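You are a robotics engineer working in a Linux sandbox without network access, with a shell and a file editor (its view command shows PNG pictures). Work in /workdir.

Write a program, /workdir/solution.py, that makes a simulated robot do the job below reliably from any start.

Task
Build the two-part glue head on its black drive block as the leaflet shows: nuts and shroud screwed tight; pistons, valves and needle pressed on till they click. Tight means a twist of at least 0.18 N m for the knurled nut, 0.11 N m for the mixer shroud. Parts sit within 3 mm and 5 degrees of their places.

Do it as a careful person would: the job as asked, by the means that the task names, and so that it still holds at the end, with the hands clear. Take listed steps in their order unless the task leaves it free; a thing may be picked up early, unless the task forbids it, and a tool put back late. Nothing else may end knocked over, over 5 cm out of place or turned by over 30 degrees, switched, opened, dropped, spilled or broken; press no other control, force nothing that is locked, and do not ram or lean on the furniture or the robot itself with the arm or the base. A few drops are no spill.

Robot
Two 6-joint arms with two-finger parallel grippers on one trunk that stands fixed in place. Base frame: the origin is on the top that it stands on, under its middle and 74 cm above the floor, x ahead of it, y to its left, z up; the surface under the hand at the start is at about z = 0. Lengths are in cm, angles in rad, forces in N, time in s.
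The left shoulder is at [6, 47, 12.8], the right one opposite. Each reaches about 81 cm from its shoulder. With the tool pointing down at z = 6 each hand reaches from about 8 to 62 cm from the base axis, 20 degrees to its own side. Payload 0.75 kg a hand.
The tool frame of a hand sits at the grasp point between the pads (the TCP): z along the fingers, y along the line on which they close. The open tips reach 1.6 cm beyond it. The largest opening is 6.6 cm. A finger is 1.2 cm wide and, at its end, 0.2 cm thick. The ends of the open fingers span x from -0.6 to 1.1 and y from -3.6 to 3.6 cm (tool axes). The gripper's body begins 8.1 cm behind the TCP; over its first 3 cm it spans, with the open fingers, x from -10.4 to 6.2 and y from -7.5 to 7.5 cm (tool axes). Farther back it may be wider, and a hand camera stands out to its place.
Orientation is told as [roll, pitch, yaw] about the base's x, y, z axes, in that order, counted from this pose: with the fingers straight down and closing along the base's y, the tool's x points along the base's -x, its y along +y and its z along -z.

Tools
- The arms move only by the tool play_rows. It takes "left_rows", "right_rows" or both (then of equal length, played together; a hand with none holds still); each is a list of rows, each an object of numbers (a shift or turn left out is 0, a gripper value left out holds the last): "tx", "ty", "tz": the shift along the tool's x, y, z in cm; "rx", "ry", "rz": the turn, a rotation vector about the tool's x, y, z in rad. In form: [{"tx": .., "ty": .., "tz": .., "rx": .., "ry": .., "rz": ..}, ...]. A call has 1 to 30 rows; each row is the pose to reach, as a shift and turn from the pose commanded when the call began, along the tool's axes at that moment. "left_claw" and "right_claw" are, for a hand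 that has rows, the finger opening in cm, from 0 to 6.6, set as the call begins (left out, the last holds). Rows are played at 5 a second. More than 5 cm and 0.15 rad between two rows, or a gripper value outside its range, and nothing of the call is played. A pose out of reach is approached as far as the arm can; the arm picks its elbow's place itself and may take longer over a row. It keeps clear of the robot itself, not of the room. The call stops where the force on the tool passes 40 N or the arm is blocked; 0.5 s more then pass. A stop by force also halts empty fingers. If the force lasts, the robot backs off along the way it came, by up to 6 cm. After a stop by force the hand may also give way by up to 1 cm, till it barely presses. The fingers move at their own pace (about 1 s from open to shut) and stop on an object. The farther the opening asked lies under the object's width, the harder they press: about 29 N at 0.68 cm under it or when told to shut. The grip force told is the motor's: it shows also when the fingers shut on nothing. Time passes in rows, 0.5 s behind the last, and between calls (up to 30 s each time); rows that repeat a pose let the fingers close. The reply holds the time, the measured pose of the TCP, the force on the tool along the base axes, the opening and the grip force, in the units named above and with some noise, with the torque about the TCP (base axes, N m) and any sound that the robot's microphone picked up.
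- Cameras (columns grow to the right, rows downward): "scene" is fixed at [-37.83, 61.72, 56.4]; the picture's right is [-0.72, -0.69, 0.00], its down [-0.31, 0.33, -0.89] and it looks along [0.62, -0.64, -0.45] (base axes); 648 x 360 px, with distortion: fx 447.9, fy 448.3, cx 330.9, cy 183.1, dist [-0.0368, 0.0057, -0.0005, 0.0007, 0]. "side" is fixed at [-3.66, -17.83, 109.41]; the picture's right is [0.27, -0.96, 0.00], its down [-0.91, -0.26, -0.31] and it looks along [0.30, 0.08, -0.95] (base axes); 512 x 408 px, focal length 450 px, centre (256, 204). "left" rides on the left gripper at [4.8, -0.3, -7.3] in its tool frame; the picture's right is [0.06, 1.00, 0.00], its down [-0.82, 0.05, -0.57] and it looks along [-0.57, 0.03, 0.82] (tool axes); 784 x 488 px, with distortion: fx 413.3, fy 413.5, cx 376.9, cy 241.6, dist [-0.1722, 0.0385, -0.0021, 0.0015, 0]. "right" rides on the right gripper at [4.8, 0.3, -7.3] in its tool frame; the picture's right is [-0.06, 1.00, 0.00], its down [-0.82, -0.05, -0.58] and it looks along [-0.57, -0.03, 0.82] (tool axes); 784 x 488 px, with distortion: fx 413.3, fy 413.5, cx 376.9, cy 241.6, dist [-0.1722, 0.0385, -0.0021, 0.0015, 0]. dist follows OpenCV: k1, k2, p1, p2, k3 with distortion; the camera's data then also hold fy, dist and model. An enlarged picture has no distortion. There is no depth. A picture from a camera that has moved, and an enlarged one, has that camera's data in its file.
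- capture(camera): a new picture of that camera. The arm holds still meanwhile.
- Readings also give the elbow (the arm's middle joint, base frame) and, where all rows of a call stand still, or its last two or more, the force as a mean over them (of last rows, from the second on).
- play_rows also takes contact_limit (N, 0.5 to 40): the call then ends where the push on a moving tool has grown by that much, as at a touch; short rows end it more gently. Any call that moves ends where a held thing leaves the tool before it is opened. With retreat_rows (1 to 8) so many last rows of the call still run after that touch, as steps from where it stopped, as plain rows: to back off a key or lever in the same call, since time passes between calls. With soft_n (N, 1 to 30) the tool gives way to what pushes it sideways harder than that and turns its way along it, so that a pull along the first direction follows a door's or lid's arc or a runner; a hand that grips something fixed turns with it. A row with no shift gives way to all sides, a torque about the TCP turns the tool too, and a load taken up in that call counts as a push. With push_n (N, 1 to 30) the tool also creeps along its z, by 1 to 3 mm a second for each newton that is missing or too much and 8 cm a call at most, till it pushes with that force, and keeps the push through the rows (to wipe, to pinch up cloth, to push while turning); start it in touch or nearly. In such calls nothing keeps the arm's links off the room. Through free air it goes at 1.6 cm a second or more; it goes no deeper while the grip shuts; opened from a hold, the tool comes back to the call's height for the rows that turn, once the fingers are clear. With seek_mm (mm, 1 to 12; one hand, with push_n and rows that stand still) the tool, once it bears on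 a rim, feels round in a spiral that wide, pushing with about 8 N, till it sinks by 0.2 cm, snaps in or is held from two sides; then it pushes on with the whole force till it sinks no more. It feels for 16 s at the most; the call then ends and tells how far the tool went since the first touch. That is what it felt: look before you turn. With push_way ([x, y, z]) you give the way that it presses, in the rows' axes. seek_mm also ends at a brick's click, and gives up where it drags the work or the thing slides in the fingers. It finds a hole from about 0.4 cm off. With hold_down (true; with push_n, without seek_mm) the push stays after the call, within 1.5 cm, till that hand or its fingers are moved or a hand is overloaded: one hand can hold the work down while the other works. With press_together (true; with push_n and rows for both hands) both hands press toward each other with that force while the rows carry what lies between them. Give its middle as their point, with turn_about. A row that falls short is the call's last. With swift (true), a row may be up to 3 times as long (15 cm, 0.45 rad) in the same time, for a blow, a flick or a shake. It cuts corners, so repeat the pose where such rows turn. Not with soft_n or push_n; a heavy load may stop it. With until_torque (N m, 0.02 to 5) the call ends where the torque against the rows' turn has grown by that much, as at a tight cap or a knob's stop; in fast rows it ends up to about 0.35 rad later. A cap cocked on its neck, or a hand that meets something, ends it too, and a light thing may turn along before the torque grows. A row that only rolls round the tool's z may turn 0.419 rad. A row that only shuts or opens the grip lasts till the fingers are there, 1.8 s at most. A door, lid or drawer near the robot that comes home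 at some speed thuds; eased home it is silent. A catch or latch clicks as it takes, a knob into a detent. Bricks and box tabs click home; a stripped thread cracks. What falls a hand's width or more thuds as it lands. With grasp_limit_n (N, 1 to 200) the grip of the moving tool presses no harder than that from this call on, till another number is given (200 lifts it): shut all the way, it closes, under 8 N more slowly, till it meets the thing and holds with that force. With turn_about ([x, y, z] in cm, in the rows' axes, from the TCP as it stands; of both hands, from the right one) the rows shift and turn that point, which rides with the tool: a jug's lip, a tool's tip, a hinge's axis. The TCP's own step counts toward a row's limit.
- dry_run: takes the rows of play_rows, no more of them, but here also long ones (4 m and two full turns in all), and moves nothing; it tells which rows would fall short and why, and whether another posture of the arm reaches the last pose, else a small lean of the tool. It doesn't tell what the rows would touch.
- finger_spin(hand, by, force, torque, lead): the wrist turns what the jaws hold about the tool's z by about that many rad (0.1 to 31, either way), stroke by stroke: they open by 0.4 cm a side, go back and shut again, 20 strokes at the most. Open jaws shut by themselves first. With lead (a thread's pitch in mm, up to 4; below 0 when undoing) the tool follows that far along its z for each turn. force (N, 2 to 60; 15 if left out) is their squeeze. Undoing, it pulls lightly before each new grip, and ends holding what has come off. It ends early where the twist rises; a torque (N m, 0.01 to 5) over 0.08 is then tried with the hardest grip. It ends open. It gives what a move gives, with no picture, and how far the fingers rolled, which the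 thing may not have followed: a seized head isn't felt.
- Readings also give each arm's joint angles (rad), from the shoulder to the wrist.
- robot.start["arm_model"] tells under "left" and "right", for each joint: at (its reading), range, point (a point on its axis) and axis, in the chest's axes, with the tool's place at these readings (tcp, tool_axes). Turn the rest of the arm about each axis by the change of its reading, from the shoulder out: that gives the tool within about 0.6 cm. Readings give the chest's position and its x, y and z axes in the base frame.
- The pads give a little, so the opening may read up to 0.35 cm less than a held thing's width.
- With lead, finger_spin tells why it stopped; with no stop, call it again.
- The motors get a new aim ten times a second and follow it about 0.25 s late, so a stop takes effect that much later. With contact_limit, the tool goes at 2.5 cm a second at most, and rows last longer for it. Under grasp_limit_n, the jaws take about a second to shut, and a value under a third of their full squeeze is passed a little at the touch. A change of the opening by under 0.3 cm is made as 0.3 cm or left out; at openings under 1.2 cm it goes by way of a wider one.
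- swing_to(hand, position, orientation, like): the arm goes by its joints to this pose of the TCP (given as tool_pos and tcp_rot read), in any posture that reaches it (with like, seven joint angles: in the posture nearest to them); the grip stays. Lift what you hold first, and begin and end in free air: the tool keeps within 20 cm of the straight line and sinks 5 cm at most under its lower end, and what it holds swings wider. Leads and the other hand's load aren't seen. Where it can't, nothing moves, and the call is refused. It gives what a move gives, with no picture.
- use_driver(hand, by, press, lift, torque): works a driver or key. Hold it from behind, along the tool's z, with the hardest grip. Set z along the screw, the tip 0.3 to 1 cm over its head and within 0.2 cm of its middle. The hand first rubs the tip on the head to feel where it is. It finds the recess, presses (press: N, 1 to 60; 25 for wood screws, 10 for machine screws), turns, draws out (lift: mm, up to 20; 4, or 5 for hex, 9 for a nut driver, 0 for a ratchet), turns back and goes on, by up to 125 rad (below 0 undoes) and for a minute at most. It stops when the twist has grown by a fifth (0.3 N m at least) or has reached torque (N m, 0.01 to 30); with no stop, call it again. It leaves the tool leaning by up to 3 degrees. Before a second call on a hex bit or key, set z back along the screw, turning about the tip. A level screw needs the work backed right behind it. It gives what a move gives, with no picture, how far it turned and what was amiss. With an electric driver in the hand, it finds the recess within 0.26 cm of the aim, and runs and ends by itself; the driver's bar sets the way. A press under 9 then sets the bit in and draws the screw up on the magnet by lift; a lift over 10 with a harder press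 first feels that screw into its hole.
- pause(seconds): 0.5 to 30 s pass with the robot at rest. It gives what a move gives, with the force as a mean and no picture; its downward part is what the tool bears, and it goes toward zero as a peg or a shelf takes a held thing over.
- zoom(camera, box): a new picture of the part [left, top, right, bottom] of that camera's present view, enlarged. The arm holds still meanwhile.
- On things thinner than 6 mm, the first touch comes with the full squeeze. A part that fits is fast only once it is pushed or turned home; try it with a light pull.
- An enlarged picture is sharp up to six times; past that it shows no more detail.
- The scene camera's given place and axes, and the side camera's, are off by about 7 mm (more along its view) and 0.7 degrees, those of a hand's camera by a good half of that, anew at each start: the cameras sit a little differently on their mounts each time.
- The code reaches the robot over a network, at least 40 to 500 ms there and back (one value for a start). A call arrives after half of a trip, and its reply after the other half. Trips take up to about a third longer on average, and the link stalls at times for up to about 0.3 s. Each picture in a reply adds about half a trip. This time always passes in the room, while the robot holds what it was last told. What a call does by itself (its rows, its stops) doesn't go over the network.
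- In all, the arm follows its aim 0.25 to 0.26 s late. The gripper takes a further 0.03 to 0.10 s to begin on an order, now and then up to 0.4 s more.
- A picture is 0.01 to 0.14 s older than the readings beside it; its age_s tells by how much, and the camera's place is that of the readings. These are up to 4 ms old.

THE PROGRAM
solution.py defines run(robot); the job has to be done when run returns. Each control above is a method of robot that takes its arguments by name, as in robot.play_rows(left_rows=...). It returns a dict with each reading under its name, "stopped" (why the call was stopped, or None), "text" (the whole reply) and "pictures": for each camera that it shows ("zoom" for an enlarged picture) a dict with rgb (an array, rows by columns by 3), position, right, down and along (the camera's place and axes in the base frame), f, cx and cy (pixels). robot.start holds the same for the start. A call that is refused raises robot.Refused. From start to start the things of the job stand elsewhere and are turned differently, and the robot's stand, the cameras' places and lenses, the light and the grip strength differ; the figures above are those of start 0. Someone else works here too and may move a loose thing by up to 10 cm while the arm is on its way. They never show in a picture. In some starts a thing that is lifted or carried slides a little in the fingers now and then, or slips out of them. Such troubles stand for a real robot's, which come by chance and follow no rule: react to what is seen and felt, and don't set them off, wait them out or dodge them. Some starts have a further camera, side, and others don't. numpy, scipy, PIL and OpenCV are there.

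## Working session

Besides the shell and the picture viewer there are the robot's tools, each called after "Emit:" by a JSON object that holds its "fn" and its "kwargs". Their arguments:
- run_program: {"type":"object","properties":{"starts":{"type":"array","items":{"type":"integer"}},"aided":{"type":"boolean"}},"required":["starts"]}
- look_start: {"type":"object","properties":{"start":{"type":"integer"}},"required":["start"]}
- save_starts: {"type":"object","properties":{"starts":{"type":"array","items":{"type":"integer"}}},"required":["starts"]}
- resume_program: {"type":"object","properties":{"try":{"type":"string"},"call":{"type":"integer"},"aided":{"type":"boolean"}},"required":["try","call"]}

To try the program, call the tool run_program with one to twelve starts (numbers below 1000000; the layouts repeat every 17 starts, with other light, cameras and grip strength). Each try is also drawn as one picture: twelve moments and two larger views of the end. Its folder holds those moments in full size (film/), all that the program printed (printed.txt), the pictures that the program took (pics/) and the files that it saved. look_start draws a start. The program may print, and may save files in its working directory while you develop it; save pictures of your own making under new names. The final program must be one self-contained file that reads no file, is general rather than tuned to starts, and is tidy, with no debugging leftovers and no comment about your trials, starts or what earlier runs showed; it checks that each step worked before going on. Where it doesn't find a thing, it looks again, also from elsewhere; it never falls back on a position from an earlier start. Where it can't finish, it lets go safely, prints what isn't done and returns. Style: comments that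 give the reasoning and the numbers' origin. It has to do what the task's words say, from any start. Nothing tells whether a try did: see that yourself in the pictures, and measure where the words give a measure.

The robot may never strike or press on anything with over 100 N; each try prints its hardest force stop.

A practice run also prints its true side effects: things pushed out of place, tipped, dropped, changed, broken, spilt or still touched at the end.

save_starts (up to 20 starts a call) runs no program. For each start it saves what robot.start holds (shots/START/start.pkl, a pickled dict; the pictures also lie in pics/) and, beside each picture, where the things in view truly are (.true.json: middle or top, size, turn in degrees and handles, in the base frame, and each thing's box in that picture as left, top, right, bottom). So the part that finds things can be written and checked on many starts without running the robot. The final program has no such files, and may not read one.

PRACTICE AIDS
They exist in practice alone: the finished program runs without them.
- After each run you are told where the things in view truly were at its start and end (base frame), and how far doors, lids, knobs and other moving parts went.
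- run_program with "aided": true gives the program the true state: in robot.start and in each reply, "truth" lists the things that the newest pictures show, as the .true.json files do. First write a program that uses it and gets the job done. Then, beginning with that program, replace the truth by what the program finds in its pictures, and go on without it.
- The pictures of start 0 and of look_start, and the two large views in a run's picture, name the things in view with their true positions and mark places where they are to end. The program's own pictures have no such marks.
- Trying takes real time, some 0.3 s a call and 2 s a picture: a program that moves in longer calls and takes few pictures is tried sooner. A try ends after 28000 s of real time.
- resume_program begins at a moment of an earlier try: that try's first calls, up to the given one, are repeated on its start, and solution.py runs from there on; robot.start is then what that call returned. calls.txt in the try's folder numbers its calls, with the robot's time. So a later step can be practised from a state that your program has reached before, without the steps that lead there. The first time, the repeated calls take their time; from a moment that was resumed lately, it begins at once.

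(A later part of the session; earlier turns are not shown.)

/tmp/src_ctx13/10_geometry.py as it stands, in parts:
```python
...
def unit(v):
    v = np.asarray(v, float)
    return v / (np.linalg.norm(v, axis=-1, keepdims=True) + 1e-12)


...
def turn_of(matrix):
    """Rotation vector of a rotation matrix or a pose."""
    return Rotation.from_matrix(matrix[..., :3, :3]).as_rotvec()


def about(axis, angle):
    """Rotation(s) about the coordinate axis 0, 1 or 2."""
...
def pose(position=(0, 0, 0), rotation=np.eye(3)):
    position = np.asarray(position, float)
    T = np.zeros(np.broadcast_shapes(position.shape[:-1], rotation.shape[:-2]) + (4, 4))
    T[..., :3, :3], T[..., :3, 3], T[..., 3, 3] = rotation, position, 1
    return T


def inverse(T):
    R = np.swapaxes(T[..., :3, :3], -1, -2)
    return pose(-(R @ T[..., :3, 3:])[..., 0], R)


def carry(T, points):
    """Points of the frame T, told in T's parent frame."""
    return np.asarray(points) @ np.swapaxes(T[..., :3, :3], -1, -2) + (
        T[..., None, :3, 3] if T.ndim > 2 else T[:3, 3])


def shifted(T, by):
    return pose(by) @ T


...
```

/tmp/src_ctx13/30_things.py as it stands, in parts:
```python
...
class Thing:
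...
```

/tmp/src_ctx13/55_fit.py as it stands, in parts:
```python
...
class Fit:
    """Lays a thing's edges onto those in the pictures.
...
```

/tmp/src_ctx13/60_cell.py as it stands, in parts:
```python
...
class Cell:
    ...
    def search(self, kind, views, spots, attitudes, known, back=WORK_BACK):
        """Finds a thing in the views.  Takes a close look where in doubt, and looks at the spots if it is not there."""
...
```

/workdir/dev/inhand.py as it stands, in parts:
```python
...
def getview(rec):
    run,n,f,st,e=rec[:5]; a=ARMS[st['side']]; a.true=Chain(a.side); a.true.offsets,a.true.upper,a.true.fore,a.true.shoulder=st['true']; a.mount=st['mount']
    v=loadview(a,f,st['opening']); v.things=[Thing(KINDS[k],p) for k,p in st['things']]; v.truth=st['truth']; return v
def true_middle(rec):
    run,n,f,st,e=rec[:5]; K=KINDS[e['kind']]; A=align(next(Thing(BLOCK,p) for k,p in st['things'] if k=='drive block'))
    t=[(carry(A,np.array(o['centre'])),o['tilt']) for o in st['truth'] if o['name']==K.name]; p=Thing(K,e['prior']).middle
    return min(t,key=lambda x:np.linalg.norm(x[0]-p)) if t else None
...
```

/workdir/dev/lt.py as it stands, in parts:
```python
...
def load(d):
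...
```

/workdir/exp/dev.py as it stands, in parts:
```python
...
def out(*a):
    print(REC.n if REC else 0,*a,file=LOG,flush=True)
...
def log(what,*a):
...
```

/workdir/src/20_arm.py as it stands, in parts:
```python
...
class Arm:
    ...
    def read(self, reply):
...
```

View /tmp/a.png

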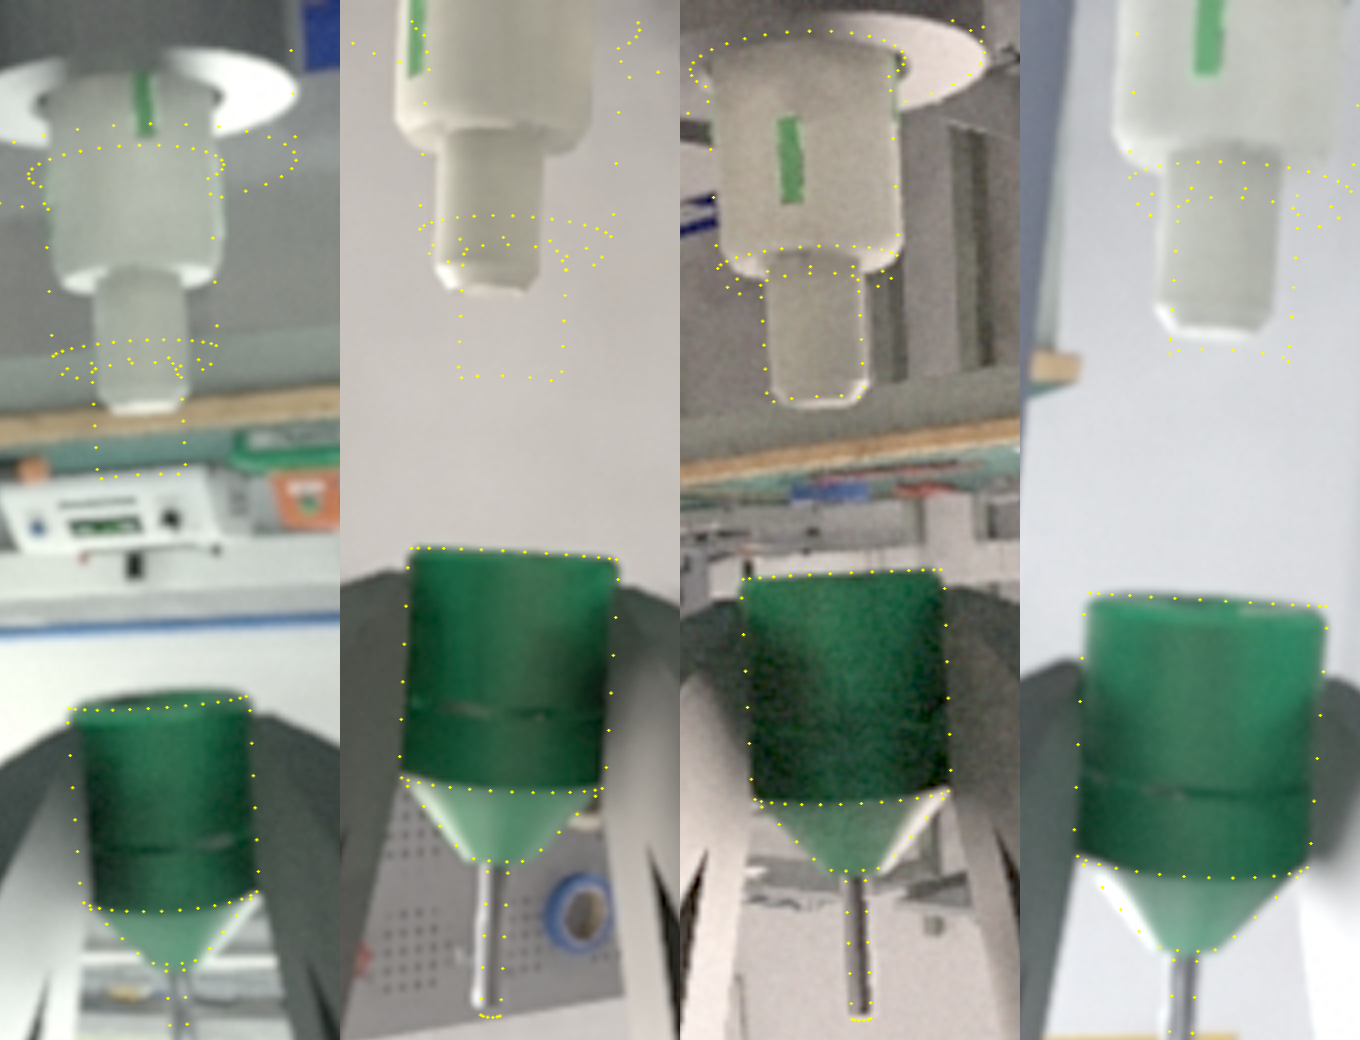

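```bash
cd /workdir && awk '$1>=548 && $1<=612' runs/044_start108/log.txt | cut -c1-130; echo; awk '$1>=572 && $1<=605' runs/044_start111/log.txt | cut -c1-130; cat src/20_arm.py | sed -n '95,261p'
```

```text
550   gripped 1.13 [-0.01 -0.01 -0.05] B 1
554   in hand q 0.69 a 41 [-0.07 -0.06  0.04] [-0.1 -1.1  0.3] err [ 0.1   0.19 -0.39] tilt 1/1 
554   anchor q 0.00 a 0 [0. 0. 0.] [0. 0. 0.] err [ 0.    0.   -0.08] tilt 0/0 
560     entry [0.03 0.01 0.66] [0.1 0.8] B 0 1.13 
561     entry [-0.07 -0.01  0.66] [-0.   0.7] B -0 1.13 
562     down [ 0.16 -0.21  0.54] [-0.6 -0.2] B -9 1.13 
563     press 9 [ 0.1  -0.16  0.46] [-0.3 -0.1] B 8 1.13 
564     press 12 [ 0.09 -0.13  0.45] [-0.3  0.1] B 11 1.13 
565     press 15 [ 0.07 -0.08  0.44] [-0.6  0.1] B 13 1.13 
566     press 18 [ 0.09 -0.07  0.44] [-0.6  0. ] B 17 1.13 
567     press 21 [ 0.11 -0.06  0.4 ] [-0.8  0.1] B 19 1.13 
568     press 24 [ 0.13 -0.07  0.4 ] [-0.7  0.2] B 23 1.13 
569     press 27 [ 0.14 -0.08  0.37] [-0.8  0.2] B 25 1.13 
569 TROUBLE Trouble('it did not go home')
573   in hand q 0.68 a 41 [-0.1   0.01 -0.02] [ 0.3 -1.2 -0.7] err [ 0.15  0.2  -0.41] tilt 1/2 
573   anchor q 0.00 a 0 [0. 0. 0.] [0. 0. 0.] err [ 0.    0.   -0.08] tilt 0/0 
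580     entry [-0.06 -0.13  0.89] [-0.1 -0.2] B -9 1.13 
581     entry [-0.05 -0.    0.63] [-0.2 -0.2] B -8 1.13 
582     down [-0.02  0.02  0.48] [-0.3  0.1] B 2 1.13 
583     press 9 [ 0.02 -0.1   0.46] [0.6 0.9] B 12 1.13 
584     press 12 [ 0.02 -0.11  0.46] [0.4 0.7] B 15 1.13 
585     press 15 [-0.   -0.11  0.45] [0.3 0.9] B 18 1.13 
586     press 18 [-0.16 -0.04  0.15] [0.5 0.8] B 18 1.15 
587     press 21 [-0.17 -0.06 -0.25] [0.6 0.5] B 21 1.17 
587 TROUBLE Trouble('it did not go home')
591   in hand q 0.43 a 40 [-0.17 -0.01  0.04] [ 0.4  0.4 -0.9] err [ 0.35  0.37 -0.42] tilt 1/37 
591   anchor q 0.00 a 0 [0. 0. 0.] [0. 0. 0.] err [ 0.    0.   -0.08] tilt 0/0 
598     entry [-0.01 -0.18  1.28] [-0.7 -0.5] B -8 1.1 
599     entry [ 0.09 -0.1   1.19] [-0.6 -0.7] B -7 1.1 
600     down [-0.17  0.12  0.1 ] [0.2 0.3] B 1 1.1 
601     press 9 [-0.18 -0.01 -0.13] [0.4 0.9] B 13 1.1 
602     press 12 [-0.18 -0.02 -0.15] [0.1 0.9] B 18 1.1 
603     press 15 [-0.17 -0.01 -0.15] [0.2 1. ] B 23 1.1 
604     press 18 [-0.16 -0.02 -0.16] [0.1 0.9] B 26 1.1 
605     press 21 [-0.16 -0.04 -0.24] [0.1 0.9] B 27 1.13 
605 TROUBLE Trouble('it did not go home')
609   in hand q 0.45 a 37 [-0.11 -0.   -0.02] [ 0.   0.6 -0.1] err [ 0.3   0.32 -0.43] tilt 1/38 
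609   anchor q 0.00 a 0 [0. 0. 0.] [0. 0. 0.] err [ 0.    0.   -0.08] tilt 0/0 

574   gripped 1.07 [0.04 0.05 0.13] B 1
578   in hand q 0.58 a 32 [-0.41  0.01  0.64] [ 0.1  0.1 -0.1] err [-0.49  0.21 -0.24] tilt 1/4 
578   anchor q 0.00 a 0 [0. 0. 0.] [0. 0. 0.] err [ 0.    0.   -0.08] tilt 0/0 
583     entry [-0.07 -0.03  0.88] [-0.5  0.3] B -2 1.07 
584     entry [0.   0.01 0.72] [-0.2 -0.3] B -1 1.07 
585     down [-0.08  0.04  0.68] [ 0.4 -0. ] B -7 1.07 
586     shove [ 0.43 -0.05  0.27] [-0.4 -0.4] B 5 1.05 
587     press 9 [ 0.8  -0.11 -0.52] [-0.7 -0.5] B 3 1.09 
587 TROUBLE Trouble('it did not go home')
591   in hand q 0.43 a 32 [-0.15 -0.   -0.07] [-0.2 -0.1  0.6] err [-0.72  0.31 -0.07] tilt 1/60 
591   anchor q 0.00 a 0 [0. 0. 0.] [0. 0. 0.] err [ 0.    0.   -0.08] tilt 0/0 
598     entry [0.05 0.01 0.77] [0.2 0.2] B -0 1.09 
599     entry [ 0.01 -0.02  0.69] [-0.   0.4] B 1 1.09 
600     down [0.04 0.06 0.58] [0.8 0.3] B 1 1.09 
601     press 9 [ 0.42 -0.08 -0.13] [-0.7 -0.4] B 4 1.09 
602     press 12 [ 0.58 -0.06 -1.78] [-2.  -0.7] B 1 1.09 
602 TROUBLE Trouble('it did not go home')

    def play(self, aims, claw=None, **options):
        """Plays commanded poses as rows, 30 to a call.  Tells whether all of them were played."""
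        rows, last = [], self.aim
        for aim in aims:   # rows may be 5 cm and 0.15 rad long
            step = gap(aim, last)
            count = int(max(np.linalg.norm(step[:3]) / 4.8, np.linalg.norm(step[3:]) / .145)) + 1
            rows += [plus(last, step * k / count) for k in range(1, count + 1)]
            last = aim
        for part in np.array_split(np.array(rows), -(-len(rows) // 30)):
            steps = inverse(self.aim) @ part
            arguments = {f'{self.side}_rows': [dict(zip(ROW_KEYS, map(float, row)))
                                               for row in np.c_[steps[:, :3, 3], turn_of(steps)]]}
            if claw is not None:
                self.claw = arguments[f'{self.side}_claw'] = float(np.clip(claw, 0, OPEN))
            self.send(**arguments, **options)
            self.aim, claw = part[-1], None
            if self.reply.get('stopped') or 'out of reach' in self.reply['text']:
                self.rebase()
                return False
        return True

    def follow(self, postures, pace=3.5, claw=None, free=True, **options):
        """Moves along a joint path in rows of about `pace` cm.  Tells whether it got to the end.

        The aim leads each joint by its sag and friction.  What is then left between aim and reading
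        in free air is kept as a bias for moves nearby; what is left on average, the guess was off by.
        """
        far = np.linalg.norm(gap(self.tool(postures[-1]), self.tool())[:3]) > 8
        if far:
            self.bias = np.zeros(6)
        aims, slack, q = [], self.slack, self.q
        for goal in np.minimum(postures, [WAIST_STOP] + [np.inf] * 5):
            fine = np.linspace(q, goal, 9)
            T = self.chain.tool(fine)
            step = inverse(T[:-1]) @ T[1:]
            count = int(8 * max(np.linalg.norm(step[:, :3, 3], axis=1).max() / pace,
                                np.linalg.norm(turn_of(step), axis=1).max() / .125,
                                np.abs(fine[1] - fine[0]).max() / .16)) + 1
            for row in np.linspace(q, goal, count + 1)[1:]:
                slack = np.clip(slack + (goal - q) / count / .0012, -1, 1)
                aims.append(self.aim_for(row, slack))
            q = goal
        if not self.play(aims, claw, **options):
            return False
        self.slack = slack
        if free and self.bearing() < TOUCH:
            if far:
                self.checks += 1
                self.aim = plus(self.aim, gap(self.aim_for(self.q, slack), self.aim) * max(1 / (self.checks + .5), .2))
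            self.bias += gap(self.aim, self.aim_for(self.q, slack))
        return True

    def line(self, goal, step=1.):
        """Postures along the straight line from the present tool pose to the goal."""
        T = self.tool()
        way = gap(goal, T)
        share = np.linspace(0, 1, int(max(np.linalg.norm(way[:3]) / step, np.linalg.norm(way[3:]) / .1)) + 2)[1:, None]
        postures = self.reach_for(plus(T, share * way))
        if np.isnan(postures).any() or np.abs(np.diff(np.r_[[self.q], postures], axis=0)).max() > 1:
            raise Trouble('a straight move leaves the reach of the arm')
        return postures

    def slide(self, goal, pace=1.5, claw=None, **options):
        """Moves the tool straight to the goal through free air."""
        if not self.follow(self.line(goal, pace * .95), pace, claw, **options):
            raise Trouble('the hand met something')

    def miss(self, goal, point=TCP):
        """How far a point of the tool, and its turn, are from where the goal has them."""
        return gap(goal @ pose(point), self.tool() @ pose(point))

    def nudge(self, goal, point):
        """One small correction that puts sideways accuracy first.

        Turning a big joint round means crossing its whole friction band, which spoils more than it
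        mends; so those only go on the way they last went, and the others make up for them.
        """
        J = self.true.jacobian(self.q)
        J[:3] += np.cross(J[3:].T, self.tool()[:3, :3] @ point).T
        weight = np.diag([50., 50, 10, 150, 150, 150])
        one_way = np.sign(self.slack) * [0, 1, 1, 0, 1, 0]
        low, high = np.where(one_way > 0, 0, -np.inf), np.where(one_way < 0, 0, np.inf)
        high[0] = WAIST_STOP - self.q[0]
        step = lsq_linear(np.r_[weight @ J, np.eye(6) * 60], np.r_[weight @ self.miss(goal, point), np.zeros(6)],
                          (low, high)).x
        if not self.follow([self.q + step] * 2):
            raise Trouble('the hand met something')

    def creep(self, goal, within, point=TCP):
        """Comes down to the goal in ever smaller steps that each mend the last one's error, or till it touches."""
        miss = self.miss(goal, point)
        if np.hypot(*miss[:2]) > .35:
            self.slide(shifted(goal, Z * max(-miss[2] - .4, 1.3)))
        drop = -self.miss(goal, point)[2]
        if drop > .45:   # this sets all joints going the way of the descent
            self.slide(shifted(goal, Z * min(drop - .35, .6)))
        for tried in range(9):
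            miss = self.miss(goal, point)
            log('creep', self, miss)  # DEV
            within += .02 * (tried > 3)   # each step scatters by up to a millimetre of its own
            if np.hypot(*miss[:2]) < within and -miss[2] < .1 + within or self.bearing() > TOUCH:
                break
            self.nudge(shifted(goal, Z * np.clip(-miss[2] - .1, 0, .35 / 3 ** tried)), point)

    def arrive(self, goal, point=TCP):
        """Creeps to a goal, and starts over from just above it if that ends badly.  Tells whether it is there."""
        for attempt in range(3):
            drop = -self.miss(goal, point)[2]
            if attempt or drop < -.2:
                self.slide(shifted(goal, Z * max(drop + .9, 1.3)))
            self.creep(shifted(goal, .06 * attempt * Z), .08, point)
            if self.bearing() > TOUCH:
                self.relax()
            miss = self.miss(goal, point)
            if np.hypot(*miss[:2]) < .14 + .05 * attempt and abs(miss[2]) < .22 + .05 * attempt:
                return True
        return False

    def bearing(self):
        """With how many newtons, at the least, the hand bears down on something.

        The force reading is made of the joints' torques, as if it acted at the wrist.  What the shoulder
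        gives beyond its own friction (measured while going down in free air) is good to a newton.
        """
        axis = self.chain.jacobian(self.q)[3:, 1]
        lever = np.cross(axis, self.chain.links(self.q)[1] - self.chain.shoulder[:3, 3]) / 100
        friction = .26 + 61 * abs(self.drag(self.q)[0][1])
        return (lever @ self.force + axis @ self.torque + friction) / min(lever[2], -.2)

    def pushing(self, force, q, point):
        """The pose to command so that a point of the tool, held at the posture q, exerts a force."""
        load = np.r_[force, np.cross(self.tool(q)[:3, :3] @ point, force)]
        bend = self.chain.jacobian(q).T @ load / 100 / STIFFNESS
        return self.aim_for(q + bend, np.clip(bend / .01, -1, 1))

    def ramp(self, aim, rows):
        """Commanded poses that lead evenly from the present one to another."""
        return [plus(self.aim, gap(aim, self.aim) * k / rows) for k in range(1, rows + 1)]

    def press(self, force, goal, point, rows=3):
        """Pushes a point of the tool down with about this force, and steers it over the goal meanwhile."""
        miss = self.miss(goal, point)
        if self.bearing() > TOUCH:   # under load the arm drifts aside, and a thin part would buckle
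            self.bias[:2] += np.clip(.7 * miss[:2], -.15, .15)
        aim = self.pushing(-force * Z, self.reach_for([shifted(goal, -Z * miss[2])])[0], point)
        self.play(self.ramp(aim, rows) + [aim])

    def relax(self):
        """Takes the strain out of the arm, so that it doesn't jump when the fingers open."""
        self.slack = np.zeros(6)
        self.play(self.ramp(self.aim_for(self.q), 2))

    def roll(self, angle, claw=None, wait=0, **options):
        """Turns the last joint alone, once the fingers have had `wait` rows to move.  Tells if it got there."""
        angles = np.r_[np.zeros(wait), np.linspace(0, angle, 2 + int(abs(angle) / .41))[1:]]
        arguments = {f'{self.side}_rows': [{'rz': float(value)} for value in angles]}
        if claw is not None:
            self.claw = arguments[f'{self.side}_claw'] = float(claw)
        self.send(**arguments, **options)
        self.aim = self.aim @ pose(rotation=about(2, angle))
        if self.reply.get('stopped'):
            self.rebase()
        return not self.reply.get('stopped')

    def grip(self, claw, rows=1, **options):
        self.play([self.aim] * rows, claw, **options)
```

```bash
cd /workdir && cat > /tmp/s.py <<'EOF'
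import glob,re,sys,numpy as np
for f in sorted(glob.glob('/workdir/runs/03[2-689]_*/log.txt')+glob.glob('/workdir/runs/04*/log.txt')):
    L=open(f).read().split('\n')
    I=[i for i,l in enumerate(L) if 'PLAN dosing' in l and l.endswith('seat')]
    if not I: continue
    seg=L[I[-1]:]; j=[i for i,l in enumerate(seg) if 'in hand' in l]
    if not j or 'DONE dosing' not in ' '.join(seg): continue
    seg=seg[j[-1]:]; ez=re.search(r'err \[(.*?)\]',seg[0]); ez=float(ez[1].split()[2]) if ez else 0
    o=[]
    for l in seg:
        m=re.match(r'\d+ +(entry|down|shove|press \d+) \[(.*?)\].*B (-?\d+)',l)
        if m and m[1]!='entry':
            x=np.array(m[2].split(),float); o.append('%s %.2f/%.2f B%s%s'%(m[1].replace('press ','p')[:3],x[2]-ez,np.hypot(*x[:2]),m[3],'!'*('CLICK' in l)))
    print(f.split('/')[-2][:3]+f.split('/')[-2][9:],re.search(r'lean (-?\d+)',L[I[-1]])[1],' '.join(o))
EOF
python3 /tmp/s.py | tail -45
```

```text
03675 -68 dow 0.84/0.07 B-3 sho 0.54/0.11 B5 p9 0.50/0.14 B9 p12 0.10/0.11 B11!
03676 -68 dow 0.69/0.02 B3 p9 0.48/0.09 B9 p12 0.10/0.14 B12!
03677 -68 dow 0.76/0.08 B-0 p9 0.51/0.15 B7 p12 0.07/0.12 B9!
03678 -68 dow 0.70/0.19 B6 sho 0.13/0.13 B11!
03679 68 dow 0.68/0.07 B-0 sho 0.17/0.11 B5!
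0381 68 dow 0.74/0.06 B4 sho 0.49/0.08 B10 p9 0.13/0.08 B9!
03815 -68 dow 0.86/0.04 B2 sho 0.66/0.10 B7 p9 0.16/0.10 B5!
0387 -68 dow 0.72/0.15 B-7 p9 0.04/0.14 B7!
0390 68 dow 0.84/0.09 B6 sho 0.25/0.06 B8!
03910 -68 dow 0.91/0.05 B-2 sho 0.57/0.07 B7 p9 0.13/0.04 B6!
03911 68 dow 0.71/0.08 B6 sho 0.50/0.12 B9 p9 0.11/0.14 B10!
0392 -68 dow 0.65/0.05 B3 p9 0.05/0.18 B7!
0393 -68 dow 0.62/0.01 B4 sho 0.38/0.11 B9 p9 0.01/0.11 B7!
0396 -68 dow 0.93/0.05 B0 sho 0.55/0.04 B6 p9 0.09/0.05 B6!
0401 68 dow 0.76/0.05 B6 sho 0.52/0.10 B9 p9 0.17/0.11 B10!
04012 -68 dow 0.69/0.03 B4 sho 0.40/0.07 B8 p9 0.04/0.07 B10!
04013 -68 dow 0.72/0.12 B2 sho 0.07/0.13 B5!
04015 -68 dow 0.88/0.07 B2 p9 0.58/0.09 B9 p12 0.13/0.09 B12!
04016 -68 dow 0.81/0.13 B1 sho 0.53/0.16 B7 p9 0.10/0.10 B7!
04023 68 dow 0.70/0.02 B5 sho 0.49/0.12 B7 p9 0.13/0.14 B9!
0404 -68 dow 0.83/0.03 B-7 sho 0.58/0.04 B6 p9 0.14/0.09 B6!
0405 -68 dow 0.93/0.09 B6 sho 0.15/0.12 B9!
0407 68 dow 0.75/0.05 B-5 sho 0.53/0.20 B8 p9 0.14/0.18 B10!
0409 -68 dow 0.83/0.15 B-8 sho 0.56/0.00 B8 p9 0.10/0.03 B7!
041100 -68 dow 0.70/0.05 B2 sho 0.52/0.07 B7 p9 0.39/0.09 B8 p12 0.03/0.10 B11!
041101 -68 dow 0.69/0.06 B3 p9 0.42/0.12 B9 p12 0.02/0.09 B12!
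041102 -68 dow 0.77/0.01 B4 sho 0.13/0.09 B8!
041103 68 dow 0.76/0.01 B3 sho 0.16/0.15 B5!
04192 -68 dow 0.66/0.05 B2 p9 0.41/0.09 B8 p12 0.04/0.11 B12!
04193 -68 dow 0.68/0.08 B1 p9 0.15/0.19 B7!
04194 -68 dow 0.65/0.06 B2 sho 0.43/0.08 B8 p9 0.06/0.09 B8!
04195 -68 dow 0.77/0.04 B-6 sho 0.13/0.05 B8!
04196 68 dow 0.76/0.07 B5 sho 0.56/0.06 B8 p9 0.15/0.07 B8!
04197 -68 dow 0.68/0.10 B4 sho 0.08/0.17 B5!
04198 -68 dow 0.76/0.09 B-7 sho 0.48/0.06 B7 p9 0.10/0.05 B7!
04199 -68 dow 0.82/0.07 B2 sho 0.45/0.04 B8 p9 0.09/0.04 B8!
044104 -68 dow 0.78/0.10 B2 sho 0.50/0.06 B7 p9 0.06/0.09 B7!
044105 -68 dow 0.66/0.03 B4 p9 0.40/0.08 B8 p12 0.04/0.10 B13!
044106 -68 dow 0.76/0.01 B2 sho 0.53/0.10 B6 p9 0.13/0.15 B6!
044107 68 dow 0.75/0.02 B3 sho 0.21/0.13 B5!
044109 -68 dow 0.69/0.08 B-0 p9 0.50/0.11 B8 p12 0.08/0.08 B11!
044110 -68 dow 0.71/0.07 B5 p9 0.11/0.13 B9!
044112 -68 dow 0.72/0.02 B-0 sho 0.47/0.00 B8 p9 0.41/0.03 B8 p12 0.04/0.01 B11!
044113 68 dow 0.74/0.09 B6 sho 0.17/0.13 B7!
044115 -68 dow 0.64/0.06 B-7 sho 0.51/0.01 B6 p9 0.43/0.05 B8 p12 0.06/0.05 B9!
```

```bash
cd /workdir && cat src/10_geometry.py | sed -n 1,70p; cat > dev/inhand2.py <<'EOF'
"""runs many hypotheses on every in-hand picture, and keeps them"""
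from inhand import *
from multiprocessing import Pool
D=pickle.load(open('/workdir/dev/inhand.pkl','rb'))
H=[(0,0,[.15,.05,.1,.015,.02,.015],32),(0,0,[.4,.05,.55,.015,.02,.015],128),(0,0,[.35,.05,.45,.015,.22,.015],128),(0,0,[.15,.05,.1,.015,.1,.015],48),
   (1,0,[.35,.05,.45,.015,.1,.015],96)]+[(0,a,[.3,.05,.3,.015,.2,.015],96) for a in(.55,-.55,1.1,-1.1)]
def one(i):
    rec=D[i]; e=rec[4]; v=getview(rec); K=KINDS[e['kind']]; P=e['frame']; t,tilt=true_middle(rec); s=unit(P[:3,3]-v.pose[:3,3]); out=[]
    for sunk,sw,play,n in H:
        g=shifted(P@pose(rotation=about(1,sw))@inverse(P)@e['prior'],-sunk*Z); f=Fit(Thing(K,g),[v],P,play,starts=n)
        m=Thing(K,f.pose).middle; pin=carry(f.pose@inverse(e['prior']),P[:3,3])
        out.append((f.quality,f.amount,(pin-P[:3,3])@s,np.linalg.norm(pin-P[:3,3]),np.linalg.norm(turn_of(f.pose@inverse(e['prior']))),(m-t)@s,np.linalg.norm(np.cross(m-t,s)),np.degrees(np.arccos(f.pose[2,2]))-tilt))
    return out
if __name__=='__main__':
    t=time.time(); R=Pool(2).map(one,range(len(D)),20); pickle.dump(np.array(R),open('/workdir/dev/inhand_fits.pkl','wb')); print(time.time()-t)
EOF
cd dev && OMP_NUM_THREADS=1 python3 inhand2.py
```

```text
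# ---------------------------------------------------------------- geometry

def unit(v):
    v = np.asarray(v, float)
    return v / (np.linalg.norm(v, axis=-1, keepdims=True) + 1e-12)


def turn(vector):
    """Rotation matrix of a rotation vector."""
    return Rotation.from_rotvec(np.asarray(vector, float)).as_matrix()


def turn_of(matrix):
    """Rotation vector of a rotation matrix or a pose."""
    return Rotation.from_matrix(matrix[..., :3, :3]).as_rotvec()


def about(axis, angle):
    """Rotation(s) about the coordinate axis 0, 1 or 2."""
    c, s = np.cos(angle), np.sin(angle)
    i, j = (axis + 1) % 3, (axis + 2) % 3
    R = np.zeros(np.shape(angle) + (3, 3))
    R[..., axis, axis] = 1
    R[..., i, i], R[..., j, j], R[..., j, i], R[..., i, j] = c, c, s, -s
    return R


def pose(position=(0, 0, 0), rotation=np.eye(3)):
    position = np.asarray(position, float)
    T = np.zeros(np.broadcast_shapes(position.shape[:-1], rotation.shape[:-2]) + (4, 4))
    T[..., :3, :3], T[..., :3, 3], T[..., 3, 3] = rotation, position, 1
    return T


def inverse(T):
    R = np.swapaxes(T[..., :3, :3], -1, -2)
    return pose(-(R @ T[..., :3, 3:])[..., 0], R)


def carry(T, points):
    """Points of the frame T, told in T's parent frame."""
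    return np.asarray(points) @ np.swapaxes(T[..., :3, :3], -1, -2) + (
        T[..., None, :3, 3] if T.ndim > 2 else T[:3, 3])


def shifted(T, by):
    return pose(by) @ T


def swung(T, point, angle):
    """The pose T turned about the vertical through a point of its own."""
    pivot = carry(T, point)
    return pose(pivot, about(2, angle)) @ shifted(T, -pivot)


def heading_of(direction):
    return np.arctan2(direction[1], direction[0])


def scattered(points, count, taken):
    """Indices of points that each lie as far as can be from those taken before."""
    distance, chosen = np.linalg.norm(points[:, None] - taken, axis=2).min(1), []
    for _ in range(count):
        chosen.append(distance.argmax())
        distance = np.minimum(distance, np.linalg.norm(points - points[chosen[-1]], axis=1))
    return chosen


# ---------------------------------------------------------------- kinematics
# Sizes and axes are those of robot.start["arm_model"].  The left arm mirrors the right one.
150.64255166053772/workdir/dev/inhand2.py:12: RuntimeWarning: invalid value encountered in arccos
  out.append((f.quality,f.amount,(pin-P[:3,3])@s,np.linalg.norm(pin-P[:3,3]),np.linalg.norm(turn_of(f.pose@inverse(e['prior']))),(m-t)@s,np.linalg.norm(np.cross(m-t,s)),np.degrees(np.arccos(f.pose[2,2]))-tilt))
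/workdir/dev/inhand2.py:12: RuntimeWarning: invalid value encountered in arccos
  out.append((f.quality,f.amount,(pin-P[:3,3])@s,np.linalg.norm(pin-P[:3,3]),np.linalg.norm(turn_of(f.pose@inverse(e['prior']))),(m-t)@s,np.linalg.norm(np.cross(m-t,s)),np.degrees(np.arccos(f.pose[2,2]))-tilt))
```

```bash
cd /workdir/dev && cat > /tmp/h.py <<'EOF'
import pickle,numpy as np,sys
np.set_printoptions(precision=2,suppress=True,linewidth=200)
D=pickle.load(open('/workdir/dev/inhand.pkl','rb')); R=np.nan_to_num(pickle.load(open('/workdir/dev/inhand_fits.pkl','rb')))
K=np.array([r[4]['kind'] for r in D])
bad=lambda f:abs(f[5])>.42 or f[6]>.55 or abs(f[7])>7
def old(r):
    b=0
    for j in 1,2:
        if r[j,0]>r[b,0]+.045: b=j
    return b
def new(r,a=.04,b=.15,c=.25,use=(3,1,2,4,5,6,7,8),cap=.1):
    sc=[r[0,0]]+[r[j,0]*min(1,r[j,1]/r[0,1]+.1)-a-min(b*abs(r[j,2]-r[0,2])+c*r[j,4],cap) for j in use]
    return ((0,)+use)[int(np.argmax(sc))]
def ev(rule,thr,show=False):
    n=[0,0,0,0]
    for d,r,k in zip(D,R,K):
        j=rule(r); ok=r[j,0]>thr(k); B=bad(r[j]); n[2*(not ok)+B]+=1
        if show and (ok and B or not ok and not B): print(d[0],d[1],k[:8],int(d[5]),'ACC' if ok else 'rej',j,r[j],'| n',r[0,[0,5,6,7]], 'best good',[(i,round(x[0],2)) for i,x in enumerate(r) if not bad(x)][:3])
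    return n
t0=lambda k:.2 if k=='mixer tube' else .33
t1=lambda k:.2 if k=='mixer tube' else .4
print('accepted good, accepted bad, rejected good, rejected bad')
print('old',ev(old,t0))
for cap in .06,.1,.14,.2:
  for use in (3,1,2,4,5,6,7,8),(1,2,4,5,6,7,8),(2,4,5,6,7,8),(1,2),(2,5,6),(2,4,5,6):
    print(cap,use,ev(lambda r:new(r,use=use,cap=cap),t0),ev(lambda r:new(r,use=use,cap=cap),t1))
for k in sorted(set(K)):
    q=[r[new(r),0] for r in R[K==k] if not bad(r[new(r)])]; print(k,len(q),np.percentile(q,[0,1,5,50]))
ev(new,t0,True)
EOF
python3 /tmp/h.py | cut -c1-200
```

```text
accepted good, accepted bad, rejected good, rejected bad
old [1672, 101, 2, 33]
0.06 (3, 1, 2, 4, 5, 6, 7, 8) [1717, 60, 3, 28] [1716, 45, 4, 43]
0.06 (1, 2, 4, 5, 6, 7, 8) [1717, 60, 3, 28] [1716, 45, 4, 43]
0.06 (2, 4, 5, 6, 7, 8) [1718, 59, 5, 26] [1717, 44, 6, 41]
0.06 (1, 2) [1712, 59, 3, 34] [1711, 46, 4, 47]
0.06 (2, 5, 6) [1718, 54, 5, 31] [1717, 43, 6, 42]
0.06 (2, 4, 5, 6) [1718, 55, 5, 30] [1717, 43, 6, 42]
0.1 (3, 1, 2, 4, 5, 6, 7, 8) [1718, 55, 5, 30] [1717, 44, 6, 41]
0.1 (1, 2, 4, 5, 6, 7, 8) [1718, 55, 5, 30] [1717, 44, 6, 41]
0.1 (2, 4, 5, 6, 7, 8) [1719, 54, 6, 29] [1718, 43, 7, 40]
0.1 (1, 2) [1712, 58, 5, 33] [1711, 45, 6, 46]
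0.1 (2, 5, 6) [1719, 52, 7, 30] [1718, 42, 8, 40]
0.1 (2, 4, 5, 6) [1719, 52, 6, 31] [1718, 42, 7, 41]
0.14 (3, 1, 2, 4, 5, 6, 7, 8) [1717, 53, 7, 31] [1716, 43, 8, 41]
0.14 (1, 2, 4, 5, 6, 7, 8) [1717, 53, 7, 31] [1716, 43, 8, 41]
0.14 (2, 4, 5, 6, 7, 8) [1718, 52, 8, 30] [1717, 42, 9, 40]
0.14 (1, 2) [1712, 57, 7, 32] [1711, 45, 8, 44]
0.14 (2, 5, 6) [1718, 52, 8, 30] [1717, 42, 9, 40]
0.14 (2, 4, 5, 6) [1718, 52, 8, 30] [1717, 42, 9, 40]
0.2 (3, 1, 2, 4, 5, 6, 7, 8) [1717, 53, 7, 31] [1716, 43, 8, 41]
0.2 (1, 2, 4, 5, 6, 7, 8) [1717, 53, 7, 31] [1716, 43, 8, 41]
0.2 (2, 4, 5, 6, 7, 8) [1718, 52, 8, 30] [1717, 42, 9, 40]
0.2 (1, 2) [1712, 57, 7, 32] [1711, 45, 8, 44]
0.2 (2, 5, 6) [1718, 52, 8, 30] [1717, 42, 9, 40]
0.2 (2, 4, 5, 6) [1718, 52, 8, 30] [1717, 42, 9, 40]
check valve 626 [0.48 0.52 0.56 0.65]
dosing needle 124 [0.39 0.43 0.51 0.66]
hardener barrel 90 [0.5  0.51 0.53 0.61]
knurled nut 232 [0.49 0.58 0.62 0.71]
large piston 108 [0.54 0.55 0.57 0.65]
manifold 118 [0.41 0.42 0.47 0.52]
mixer shroud 128 [0.43 0.43 0.47 0.57]
mixer tube 100 [0.26 0.27 0.32 0.42]
resin barrel 93 [0.51 0.51 0.53 0.6 ]
small piston 104 [0.02 0.11 0.44 0.65]
032_start34 590 dosing n 0 ACC 0 [   0.34   36.95   -0.03    0.04    0.01    0.12    1.56 -172.66] | n [   0.34    0.12    1.56 -172.66] best good []
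032_start34 613 dosing n 1 ACC 0 [   0.42   39.6     0.      0.03    0.      0.06    1.23 -172.77] | n [   0.42    0.06    1.23 -172.77] best good []
032_start34 618 dosing n 0 ACC 0 [   0.39   39.53    0.01    0.02    0.02    0.06    1.29 -173.87] | n [   0.39    0.06    1.29 -173.87] best good []
032_start34 641 dosing n 1 ACC 0 [   0.38   40.21   -0.03    0.05    0.     -0.07    1.19 -171.92] | n [   0.38   -0.07    1.19 -171.92] best good []
032_start34 652 dosing n 0 ACC 0 [   0.34   40.19    0.02    0.02    0.01   -0.02    1.21 -171.71] | n [   0.34   -0.02    1.21 -171.71] best good []
039_start12 140 large pi 1 ACC 0 [   0.53   65.91   -0.08    0.08    0.03    0.02    0.23 -176.1 ] | n [   0.53    0.02    0.23 -176.1 ] best good []
039_start12 153 large pi 0 ACC 0 [   0.51   65.59   -0.04    0.2     0.01   -0.04    0.37 -178.13] | n [   0.51   -0.04    0.37 -178.13] best good []
039_start12 163 large pi 0 ACC 0 [   0.55   65.43    0.02    0.21    0.     -0.01    0.6  -179.86] | n [   0.55   -0.01    0.6  -179.86] best good []
039_start12 172 large pi 0 ACC 0 [   0.53   65.49   -0.04    0.04    0.01    0.06    0.6  -179.98] | n [   0.53    0.06    0.6  -179.98] best good []
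039_start12 202 large pi 1 ACC 0 [   0.57   61.2     0.05    0.1     0.01    0.14    0.14 -177.41] | n [   0.57    0.14    0.14 -177.41] best good []
039_start12 215 large pi 0 ACC 0 [   0.58   61.03    0.01    0.02    0.01    0.09    0.12 -177.53] | n [   0.58    0.09    0.12 -177.53] best good []
039_start12 229 large pi 0 ACC 0 [   0.56   60.96    0.03    0.03    0.      0.15    0.18 -178.8 ] | n [   0.56    0.15    0.18 -178.8 ] best good []
039_start12 243 large pi 0 ACC 0 [   0.58   60.95   -0.      0.      0.      0.11    0.18 -177.38] | n [   0.58    0.11    0.18 -177.38] best good []
039_start12 272 large pi 1 ACC 0 [   0.34   58.89    0.07    0.14    0.01    0.16    0.12 -177.29] | n [   0.34    0.16    0.12 -177.29] best good []
039_start12 310 large pi 1 ACC 0 [   0.59   65.23   -0.03    0.4     0.03    0.05    0.62 -175.02] | n [   0.59    0.05    0.62 -175.02] best good []
039_start12 320 large pi 0 ACC 0 [   0.58   65.51   -0.12    0.23    0.01    0.02    0.44 -178.2 ] | n [   0.58    0.02    0.44 -178.2 ] best good []
039_start12 341 large pi 0 ACC 0 [   0.59   65.32    0.08    0.09    0.02    0.02    0.42 -177.57] | n [   0.59    0.02    0.42 -177.57] best good []
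039_start12 374 large pi 1 ACC 0 [   0.59   64.77    0.      0.16    0.02   -0.      0.22 -176.87] | n [   0.59   -0.      0.22 -176.87] best good []
039_start12 387 large pi 0 ACC 0 [   0.7    59.09    0.02    0.02    0.      0.08    0.15 -178.42] | n [   0.7     0.08    0.15 -178.42] best good []
039_start12 414 large pi 0 ACC 0 [   0.65   59.17   -0.02    0.02    0.      0.      0.26 -179.74] | n [   0.65    0.      0.26 -179.74] best good []
039_start12 461 large pi 0 ACC 0 [   0.55   60.72    0.03    0.03    0.01    0.2     0.11 -177.45] | n [   0.55    0.2     0.11 -177.45] best good []
039_start12 473 large pi 0 ACC 0 [   0.56   60.59    0.02    0.02    0.01    0.21    0.18 -178.92] | n [   0.56    0.21    0.18 -178.92] best good []
039_start12 488 large pi 0 ACC 0 [   0.57   60.5     0.01    0.01    0.01    0.18    0.23 -178.78] | n [   0.57    0.18    0.23 -178.78] best good [(2, np.float64(0.54))]
039_start12 524 large pi 1 ACC 0 [   0.56   60.3    -0.04    0.24    0.02   -0.02    0.26 -177.17] | n [   0.56   -0.02    0.26 -177.17] best good [(1, np.float64(0.52))]
039_start12 538 large pi 0 ACC 0 [   0.6    65.07    0.04    0.17    0.02    0.02    0.39 -177.79] | n [   0.6     0.02    0.39 -177.79] best good []
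039_start12 548 large pi 0 ACC 0 [ 0.58 65.11 -0.14  0.28  0.01 -0.04  0.6   0.  ] | n [ 0.58 -0.04  0.6   0.  ] best good [(1, np.float64(0.57))]
039_start12 557 large pi 0 ACC 0 [ 0.58 65.11  0.05  0.05  0.01 -0.04  0.67  0.  ] | n [ 0.58 -0.04  0.67  0.  ] best good []
039_start13 190 resin ba 1 ACC 0 [   0.6    64.      0.12    0.12    0.      0.15    0.08 -179.45] | n [   0.6     0.15    0.08 -179.45] best good []
039_start2 236 hardener 1 ACC 0 [   0.61   74.62    0.02    0.21    0.02    0.15    0.06 -177.8 ] | n [   0.61    0.15    0.06 -177.8 ] best good []
039_start3 225 resin ba 1 ACC 0 [   0.62   90.96    0.05    0.11    0.01    0.17    0.09 -178.07] | n [   0.62    0.17    0.09 -178.07] best good []
039_start4 259 hardener 1 ACC 0 [   0.58   64.      0.01    0.08    0.      0.15    0.04 -179.8 ] | n [   0.58    0.15    0.04 -179.8 ] best good []
039_start6 171 small pi 1 ACC 0 [   0.62   50.66    0.18    0.18    0.01    0.13    0.2  -178.24] | n [   0.62    0.13    0.2  -178.24] best good []
039_start6 184 small pi 0 ACC 0 [   0.65   50.53    0.04    0.04    0.01    0.14    0.16 -178.26] | n [   0.65    0.14    0.16 -178.26] best good []
039_start6 197 small pi 0 ACC 0 [   0.65   50.58   -0.02    0.02    0.      0.11    0.13 -178.5 ] | n [   0.65    0.11    0.13 -178.5 ] best good []
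039_start6 212 small pi 0 ACC 0 [   0.64   50.63   -0.01    0.01    0.      0.13    0.2  -178.63] | n [   0.64    0.13    0.2  -178.63] best good []
039_start6 248 small pi 1 ACC 0 [   0.64   50.84    0.19    0.19    0.02    0.11    0.18 -176.92] | n [   0.64    0.11    0.18 -176.92] best good []
039_start6 262 small pi 0 ACC 0 [   0.66   50.74    0.04    0.04    0.      0.17    0.15 -178.45] | n [   0.66    0.17    0.15 -178.45] best good []
039_start6 276 small pi 0 ACC 0 [   0.65   50.74    0.01    0.01    0.      0.18    0.14 -178.49] | n [   0.65    0.18    0.14 -178.49] best good []
039_start6 289 small pi 0 ACC 0 [   0.65   50.78   -0.02    0.02    0.      0.08    0.18 -178.89] | n [   0.65    0.08    0.18 -178.89] best good []
040_start1 155 resin ba 1 ACC 0 [   0.69   86.06    0.02    0.02    0.01    0.15    0.08 -178.54] | n [   0.69    0.15    0.08 -178.54] best good []
040_start23 163 resin ba 1 ACC 0 [   0.63   88.44    0.09    0.12    0.04    0.2     0.07 -174.21] | n [   0.63    0.2     0.07 -174.21] best good []
040_start4 174 small pi 1 rej 0 [ 0.11 59.27 -0.    0.15  0.02 -0.06  0.25 -0.29] | n [ 0.11 -0.06  0.25 -0.29] best good [(0, np.float64(0.11)), (3, np.float64(0.13))]
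040_start4 203 small pi 1 rej 0 [ 0.02 53.43  0.08  0.08  0.01 -0.04  0.2   0.19] | n [ 0.02 -0.04  0.2   0.19] best good [(0, np.float64(0.02)), (3, np.float64(0.02))]
040_start4 228 small pi 0 rej 0 [ 0.15 58.78  0.1   0.14  0.   -0.03  0.19 -0.84] | n [ 0.15 -0.03  0.19 -0.84] best good [(0, np.float64(0.15)), (3, np.float64(0.16))]
040_start4 246 small pi 1 rej 0 [ 0.13 53.17  0.12  0.14  0.01  0.17  0.16 -0.49] | n [ 0.13  0.17  0.16 -0.49] best good [(0, np.float64(0.13)), (2, np.float64(0.14)), (3, np.float64(0.12))]
040_start4 248 small pi 0 rej 0 [ 0.13 58.34  0.11  0.11  0.01  0.17  0.21 -0.15] | n [ 0.13  0.17  0.21 -0.15] best good [(0, np.float64(0.13)), (1, np.float64(0.13)), (3, np.float64(0.13))]
040_start4 329 hardener 1 ACC 0 [   0.64   91.21    0.01    0.03    0.01    0.17    0.03 -179.73] | n [   0.64    0.17    0.03 -179.73] best good []
040_start5 192 hardener 1 ACC 0 [   0.56   64.      0.07    0.1     0.      0.31    0.05 -178.61] | n [   0.56    0.31    0.05 -178.61] best good []
040_start7 163 resin ba 1 ACC 0 [   0.5    66.88    0.27    0.29    0.02    0.26    0.02 -177.9 ] | n [   0.5     0.26    0.02 -177.9 ] best good []
040_start8 200 hardener 1 ACC 0 [   0.65   92.39   -0.01    0.02    0.01    0.23    0.03 -179.34] | n [   0.65    0.23    0.03 -179.34] best good []
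041_start93 415 check va 0 ACC 5 [  0.36  66.58   1.53   1.53   0.53   2.01   1.69 -23.67] | n [  0.2    0.95   1.19 -52.28] best good []
041_start93 490 check va 0 ACC 0 [  0.39  73.48   0.1    0.13   0.01   0.47   0.35 -19.55] | n [  0.39   0.47   0.35 -19.55] best good [(8, np.float64(0.55))]
041_start93 501 check va 0 ACC 0 [  0.56  53.81  -0.32   0.35   0.04   0.39   0.51 -22.34] | n [  0.56   0.39   0.51 -22.34] best good []
041_start93 510 check va 0 ACC 1 [ 0.64 47.96 -1.08  1.13  0.    0.17  0.2  -8.61] | n [ 0.2   1.17  0.27 -8.75] best good [(2, np.float64(0.56)), (5, np.float64(0.43))]
041_start98 496 check va 0 ACC 7 [ 0.42 67.75  0.46  0.78  0.93  0.89  1.08  8.27] | n [  0.24   1.27   0.93 -44.77] best good []
041_start98 547 check va 0 ACC 0 [   0.39   71.23   -0.06    0.1     0.04    0.24    1.87 -174.01] | n [   0.39    0.24    1.87 -174.01] best good []
044_start108 720 dosing n 0 ACC 8 [ 0.39 41.56  0.21  0.28  1.15 -1.25  1.07 11.12] | n [  0.25  -0.82   0.96 -53.75] best good []
044_start111 591 dosing n 0 ACC 0 [  0.43  31.82   0.01   0.17   0.01   0.76   0.19 -59.45] | n [  0.43   0.76   0.19 -59.45] best good [(8, np.float64(0.52))]
044_start111 606 dosing n 0 ACC 0 [   0.38   31.66    0.04    0.1     0.01    0.93    0.04 -148.53] | n [   0.38    0.93    0.04 -148.53] best good []
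044_start111 617 dosing n 0 ACC 0 [   0.37   31.61    0.02    0.02    0.      0.88    0.03 -148.8 ] | n [   0.37    0.88    0.03 -148.8 ] best good []
```

```bash
cd /workdir/dev && cat > /tmp/h2.py <<'EOF'
exec(open('/tmp/h.py').read().split("t0=lambda")[0])
keep=[i for i,r in enumerate(R) if r[0,7]>-160]; D=[D[i] for i in keep]; R=R[keep]; K=K[keep]
t1=lambda k:.2 if k=='mixer tube' else .4
def rule(a,b,c,cap,use,amt):
    def f(r):
        sc=[r[0,0]]+[r[j,0]*(min(1,r[j,1]/r[0,1]+.1) if amt else 1)-a-min(b*abs(r[j,3]-r[0,3])+c*r[j,4],cap) for j in use]
        return ((0,)+use)[int(np.argmax(sc))]
    return f
print(ev(old,t1))
for amt in 0,1:
  for use in (2,),(1,2),(2,5,6),(2,5,6,7,8):
    print(amt,use,[ev(rule(a,b,c,cap,use,amt),t1) for a,b,c,cap in((.04,.15,.25,.1),(.04,.15,.25,.07),(.03,.2,.2,.11),(.12,0,0,0),(.04,.2,0,.1))])
ev(rule(.04,.15,.25,.1,(2,5,6,7,8),0),t1,True)
EOF
python3 /tmp/h2.py | cut -c1-200
```

```text
[1671, 49, 3, 36]
0 (2,) [[1712, 8, 8, 31], [1710, 10, 6, 33], [1712, 8, 8, 31], [1709, 9, 8, 33], [1707, 13, 8, 31]]
0 (1, 2) [[1711, 9, 6, 33], [1709, 11, 4, 35], [1711, 9, 6, 33], [1708, 10, 5, 36], [1706, 14, 6, 33]]
0 (2, 5, 6) [[1717, 6, 8, 28], [1709, 14, 6, 30], [1717, 6, 8, 28], [1712, 9, 8, 30], [1707, 16, 8, 28]]
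0 (2, 5, 6, 7, 8) [[1717, 7, 8, 27], [1709, 15, 6, 29], [1717, 7, 8, 27], [1712, 11, 8, 28], [1708, 16, 8, 27]]
1 (2,) [[1711, 7, 8, 33], [1711, 8, 6, 34], [1711, 8, 8, 32], [1710, 8, 8, 33], [1707, 12, 8, 32]]
1 (1, 2) [[1710, 8, 6, 35], [1710, 9, 4, 36], [1710, 9, 6, 34], [1709, 9, 5, 36], [1706, 13, 6, 34]]
1 (2, 5, 6) [[1717, 5, 8, 29], [1716, 6, 6, 31], [1717, 6, 8, 28], [1715, 6, 8, 30], [1711, 12, 8, 28]]
1 (2, 5, 6, 7, 8) [[1717, 6, 8, 28], [1716, 7, 6, 30], [1717, 7, 8, 27], [1715, 7, 8, 29], [1712, 12, 8, 27]]
036_start76 518 dosing n 1 ACC 2 [ 0.7  26.45  0.2   0.25  0.16  0.18  0.27  7.15] | n [ 0.61 -0.02  0.12 -0.82] best good [(0, np.float64(0.61)), (3, np.float64(0.64))]
039_start12 548 large pi 0 ACC 0 [ 0.58 65.11 -0.14  0.28  0.01 -0.04  0.6   0.  ] | n [ 0.58 -0.04  0.6   0.  ] best good [(1, np.float64(0.57))]
039_start12 557 large pi 0 ACC 0 [ 0.58 65.11  0.05  0.05  0.01 -0.04  0.67  0.  ] | n [ 0.58 -0.04  0.67  0.  ] best good []
039_start6 434 manifold 1 ACC 7 [ 0.66 14.   -0.23  0.33  1.05  1.24  0.46 60.45] | n [0.47 0.13 0.22 0.52] best good [(0, np.float64(0.47)), (1, np.float64(0.47)), (2, np.float64(0.47))]
040_start4 174 small pi 1 rej 0 [ 0.11 59.27 -0.    0.15  0.02 -0.06  0.25 -0.29] | n [ 0.11 -0.06  0.25 -0.29] best good [(0, np.float64(0.11)), (3, np.float64(0.13))]
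040_start4 203 small pi 1 rej 0 [ 0.02 53.43  0.08  0.08  0.01 -0.04  0.2   0.19] | n [ 0.02 -0.04  0.2   0.19] best good [(0, np.float64(0.02)), (3, np.float64(0.02))]
040_start4 205 small pi 0 rej 0 [ 0.02 58.61  0.05  0.07  0.   -0.06  0.22  0.23] | n [ 0.02 -0.06  0.22  0.23] best good [(0, np.float64(0.02)), (3, np.float64(0.09))]
040_start4 226 small pi 1 rej 0 [ 0.12 59.19  0.02  0.15  0.01 -0.1   0.32 -0.4 ] | n [ 0.12 -0.1   0.32 -0.4 ] best good [(0, np.float64(0.12)), (3, np.float64(0.12))]
040_start4 228 small pi 0 rej 0 [ 0.15 58.78  0.1   0.14  0.   -0.03  0.19 -0.84] | n [ 0.15 -0.03  0.19 -0.84] best good [(0, np.float64(0.15)), (3, np.float64(0.16))]
040_start4 246 small pi 1 rej 0 [ 0.13 53.17  0.12  0.14  0.01  0.17  0.16 -0.49] | n [ 0.13  0.17  0.16 -0.49] best good [(0, np.float64(0.13)), (2, np.float64(0.14)), (3, np.float64(0.12))]
040_start4 248 small pi 0 rej 0 [ 0.13 58.34  0.11  0.11  0.01  0.17  0.21 -0.15] | n [ 0.13  0.17  0.21 -0.15] best good [(0, np.float64(0.13)), (1, np.float64(0.13)), (3, np.float64(0.13))]
040_start7 642 dosing n 1 rej 0 [ 0.39 41.2   0.16  0.16  0.   -0.1   0.15 -3.47] | n [ 0.39 -0.1   0.15 -3.47] best good [(0, np.float64(0.39)), (1, np.float64(0.41)), (2, np.float64(0.41))]
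041_start93 501 check va 0 ACC 2 [  0.66  43.53  -0.38   0.39   0.13   0.35   0.39 -17.1 ] | n [  0.56   0.39   0.51 -22.34] best good []
041_start98 496 check va 0 ACC 7 [ 0.42 67.75  0.46  0.78  0.93  0.89  1.08  8.27] | n [  0.24   1.27   0.93 -44.77] best good []
044_start111 591 dosing n 0 ACC 0 [  0.43  31.82   0.01   0.17   0.01   0.76   0.19 -59.45] | n [  0.43   0.76   0.19 -59.45] best good [(8, np.float64(0.52))]
```

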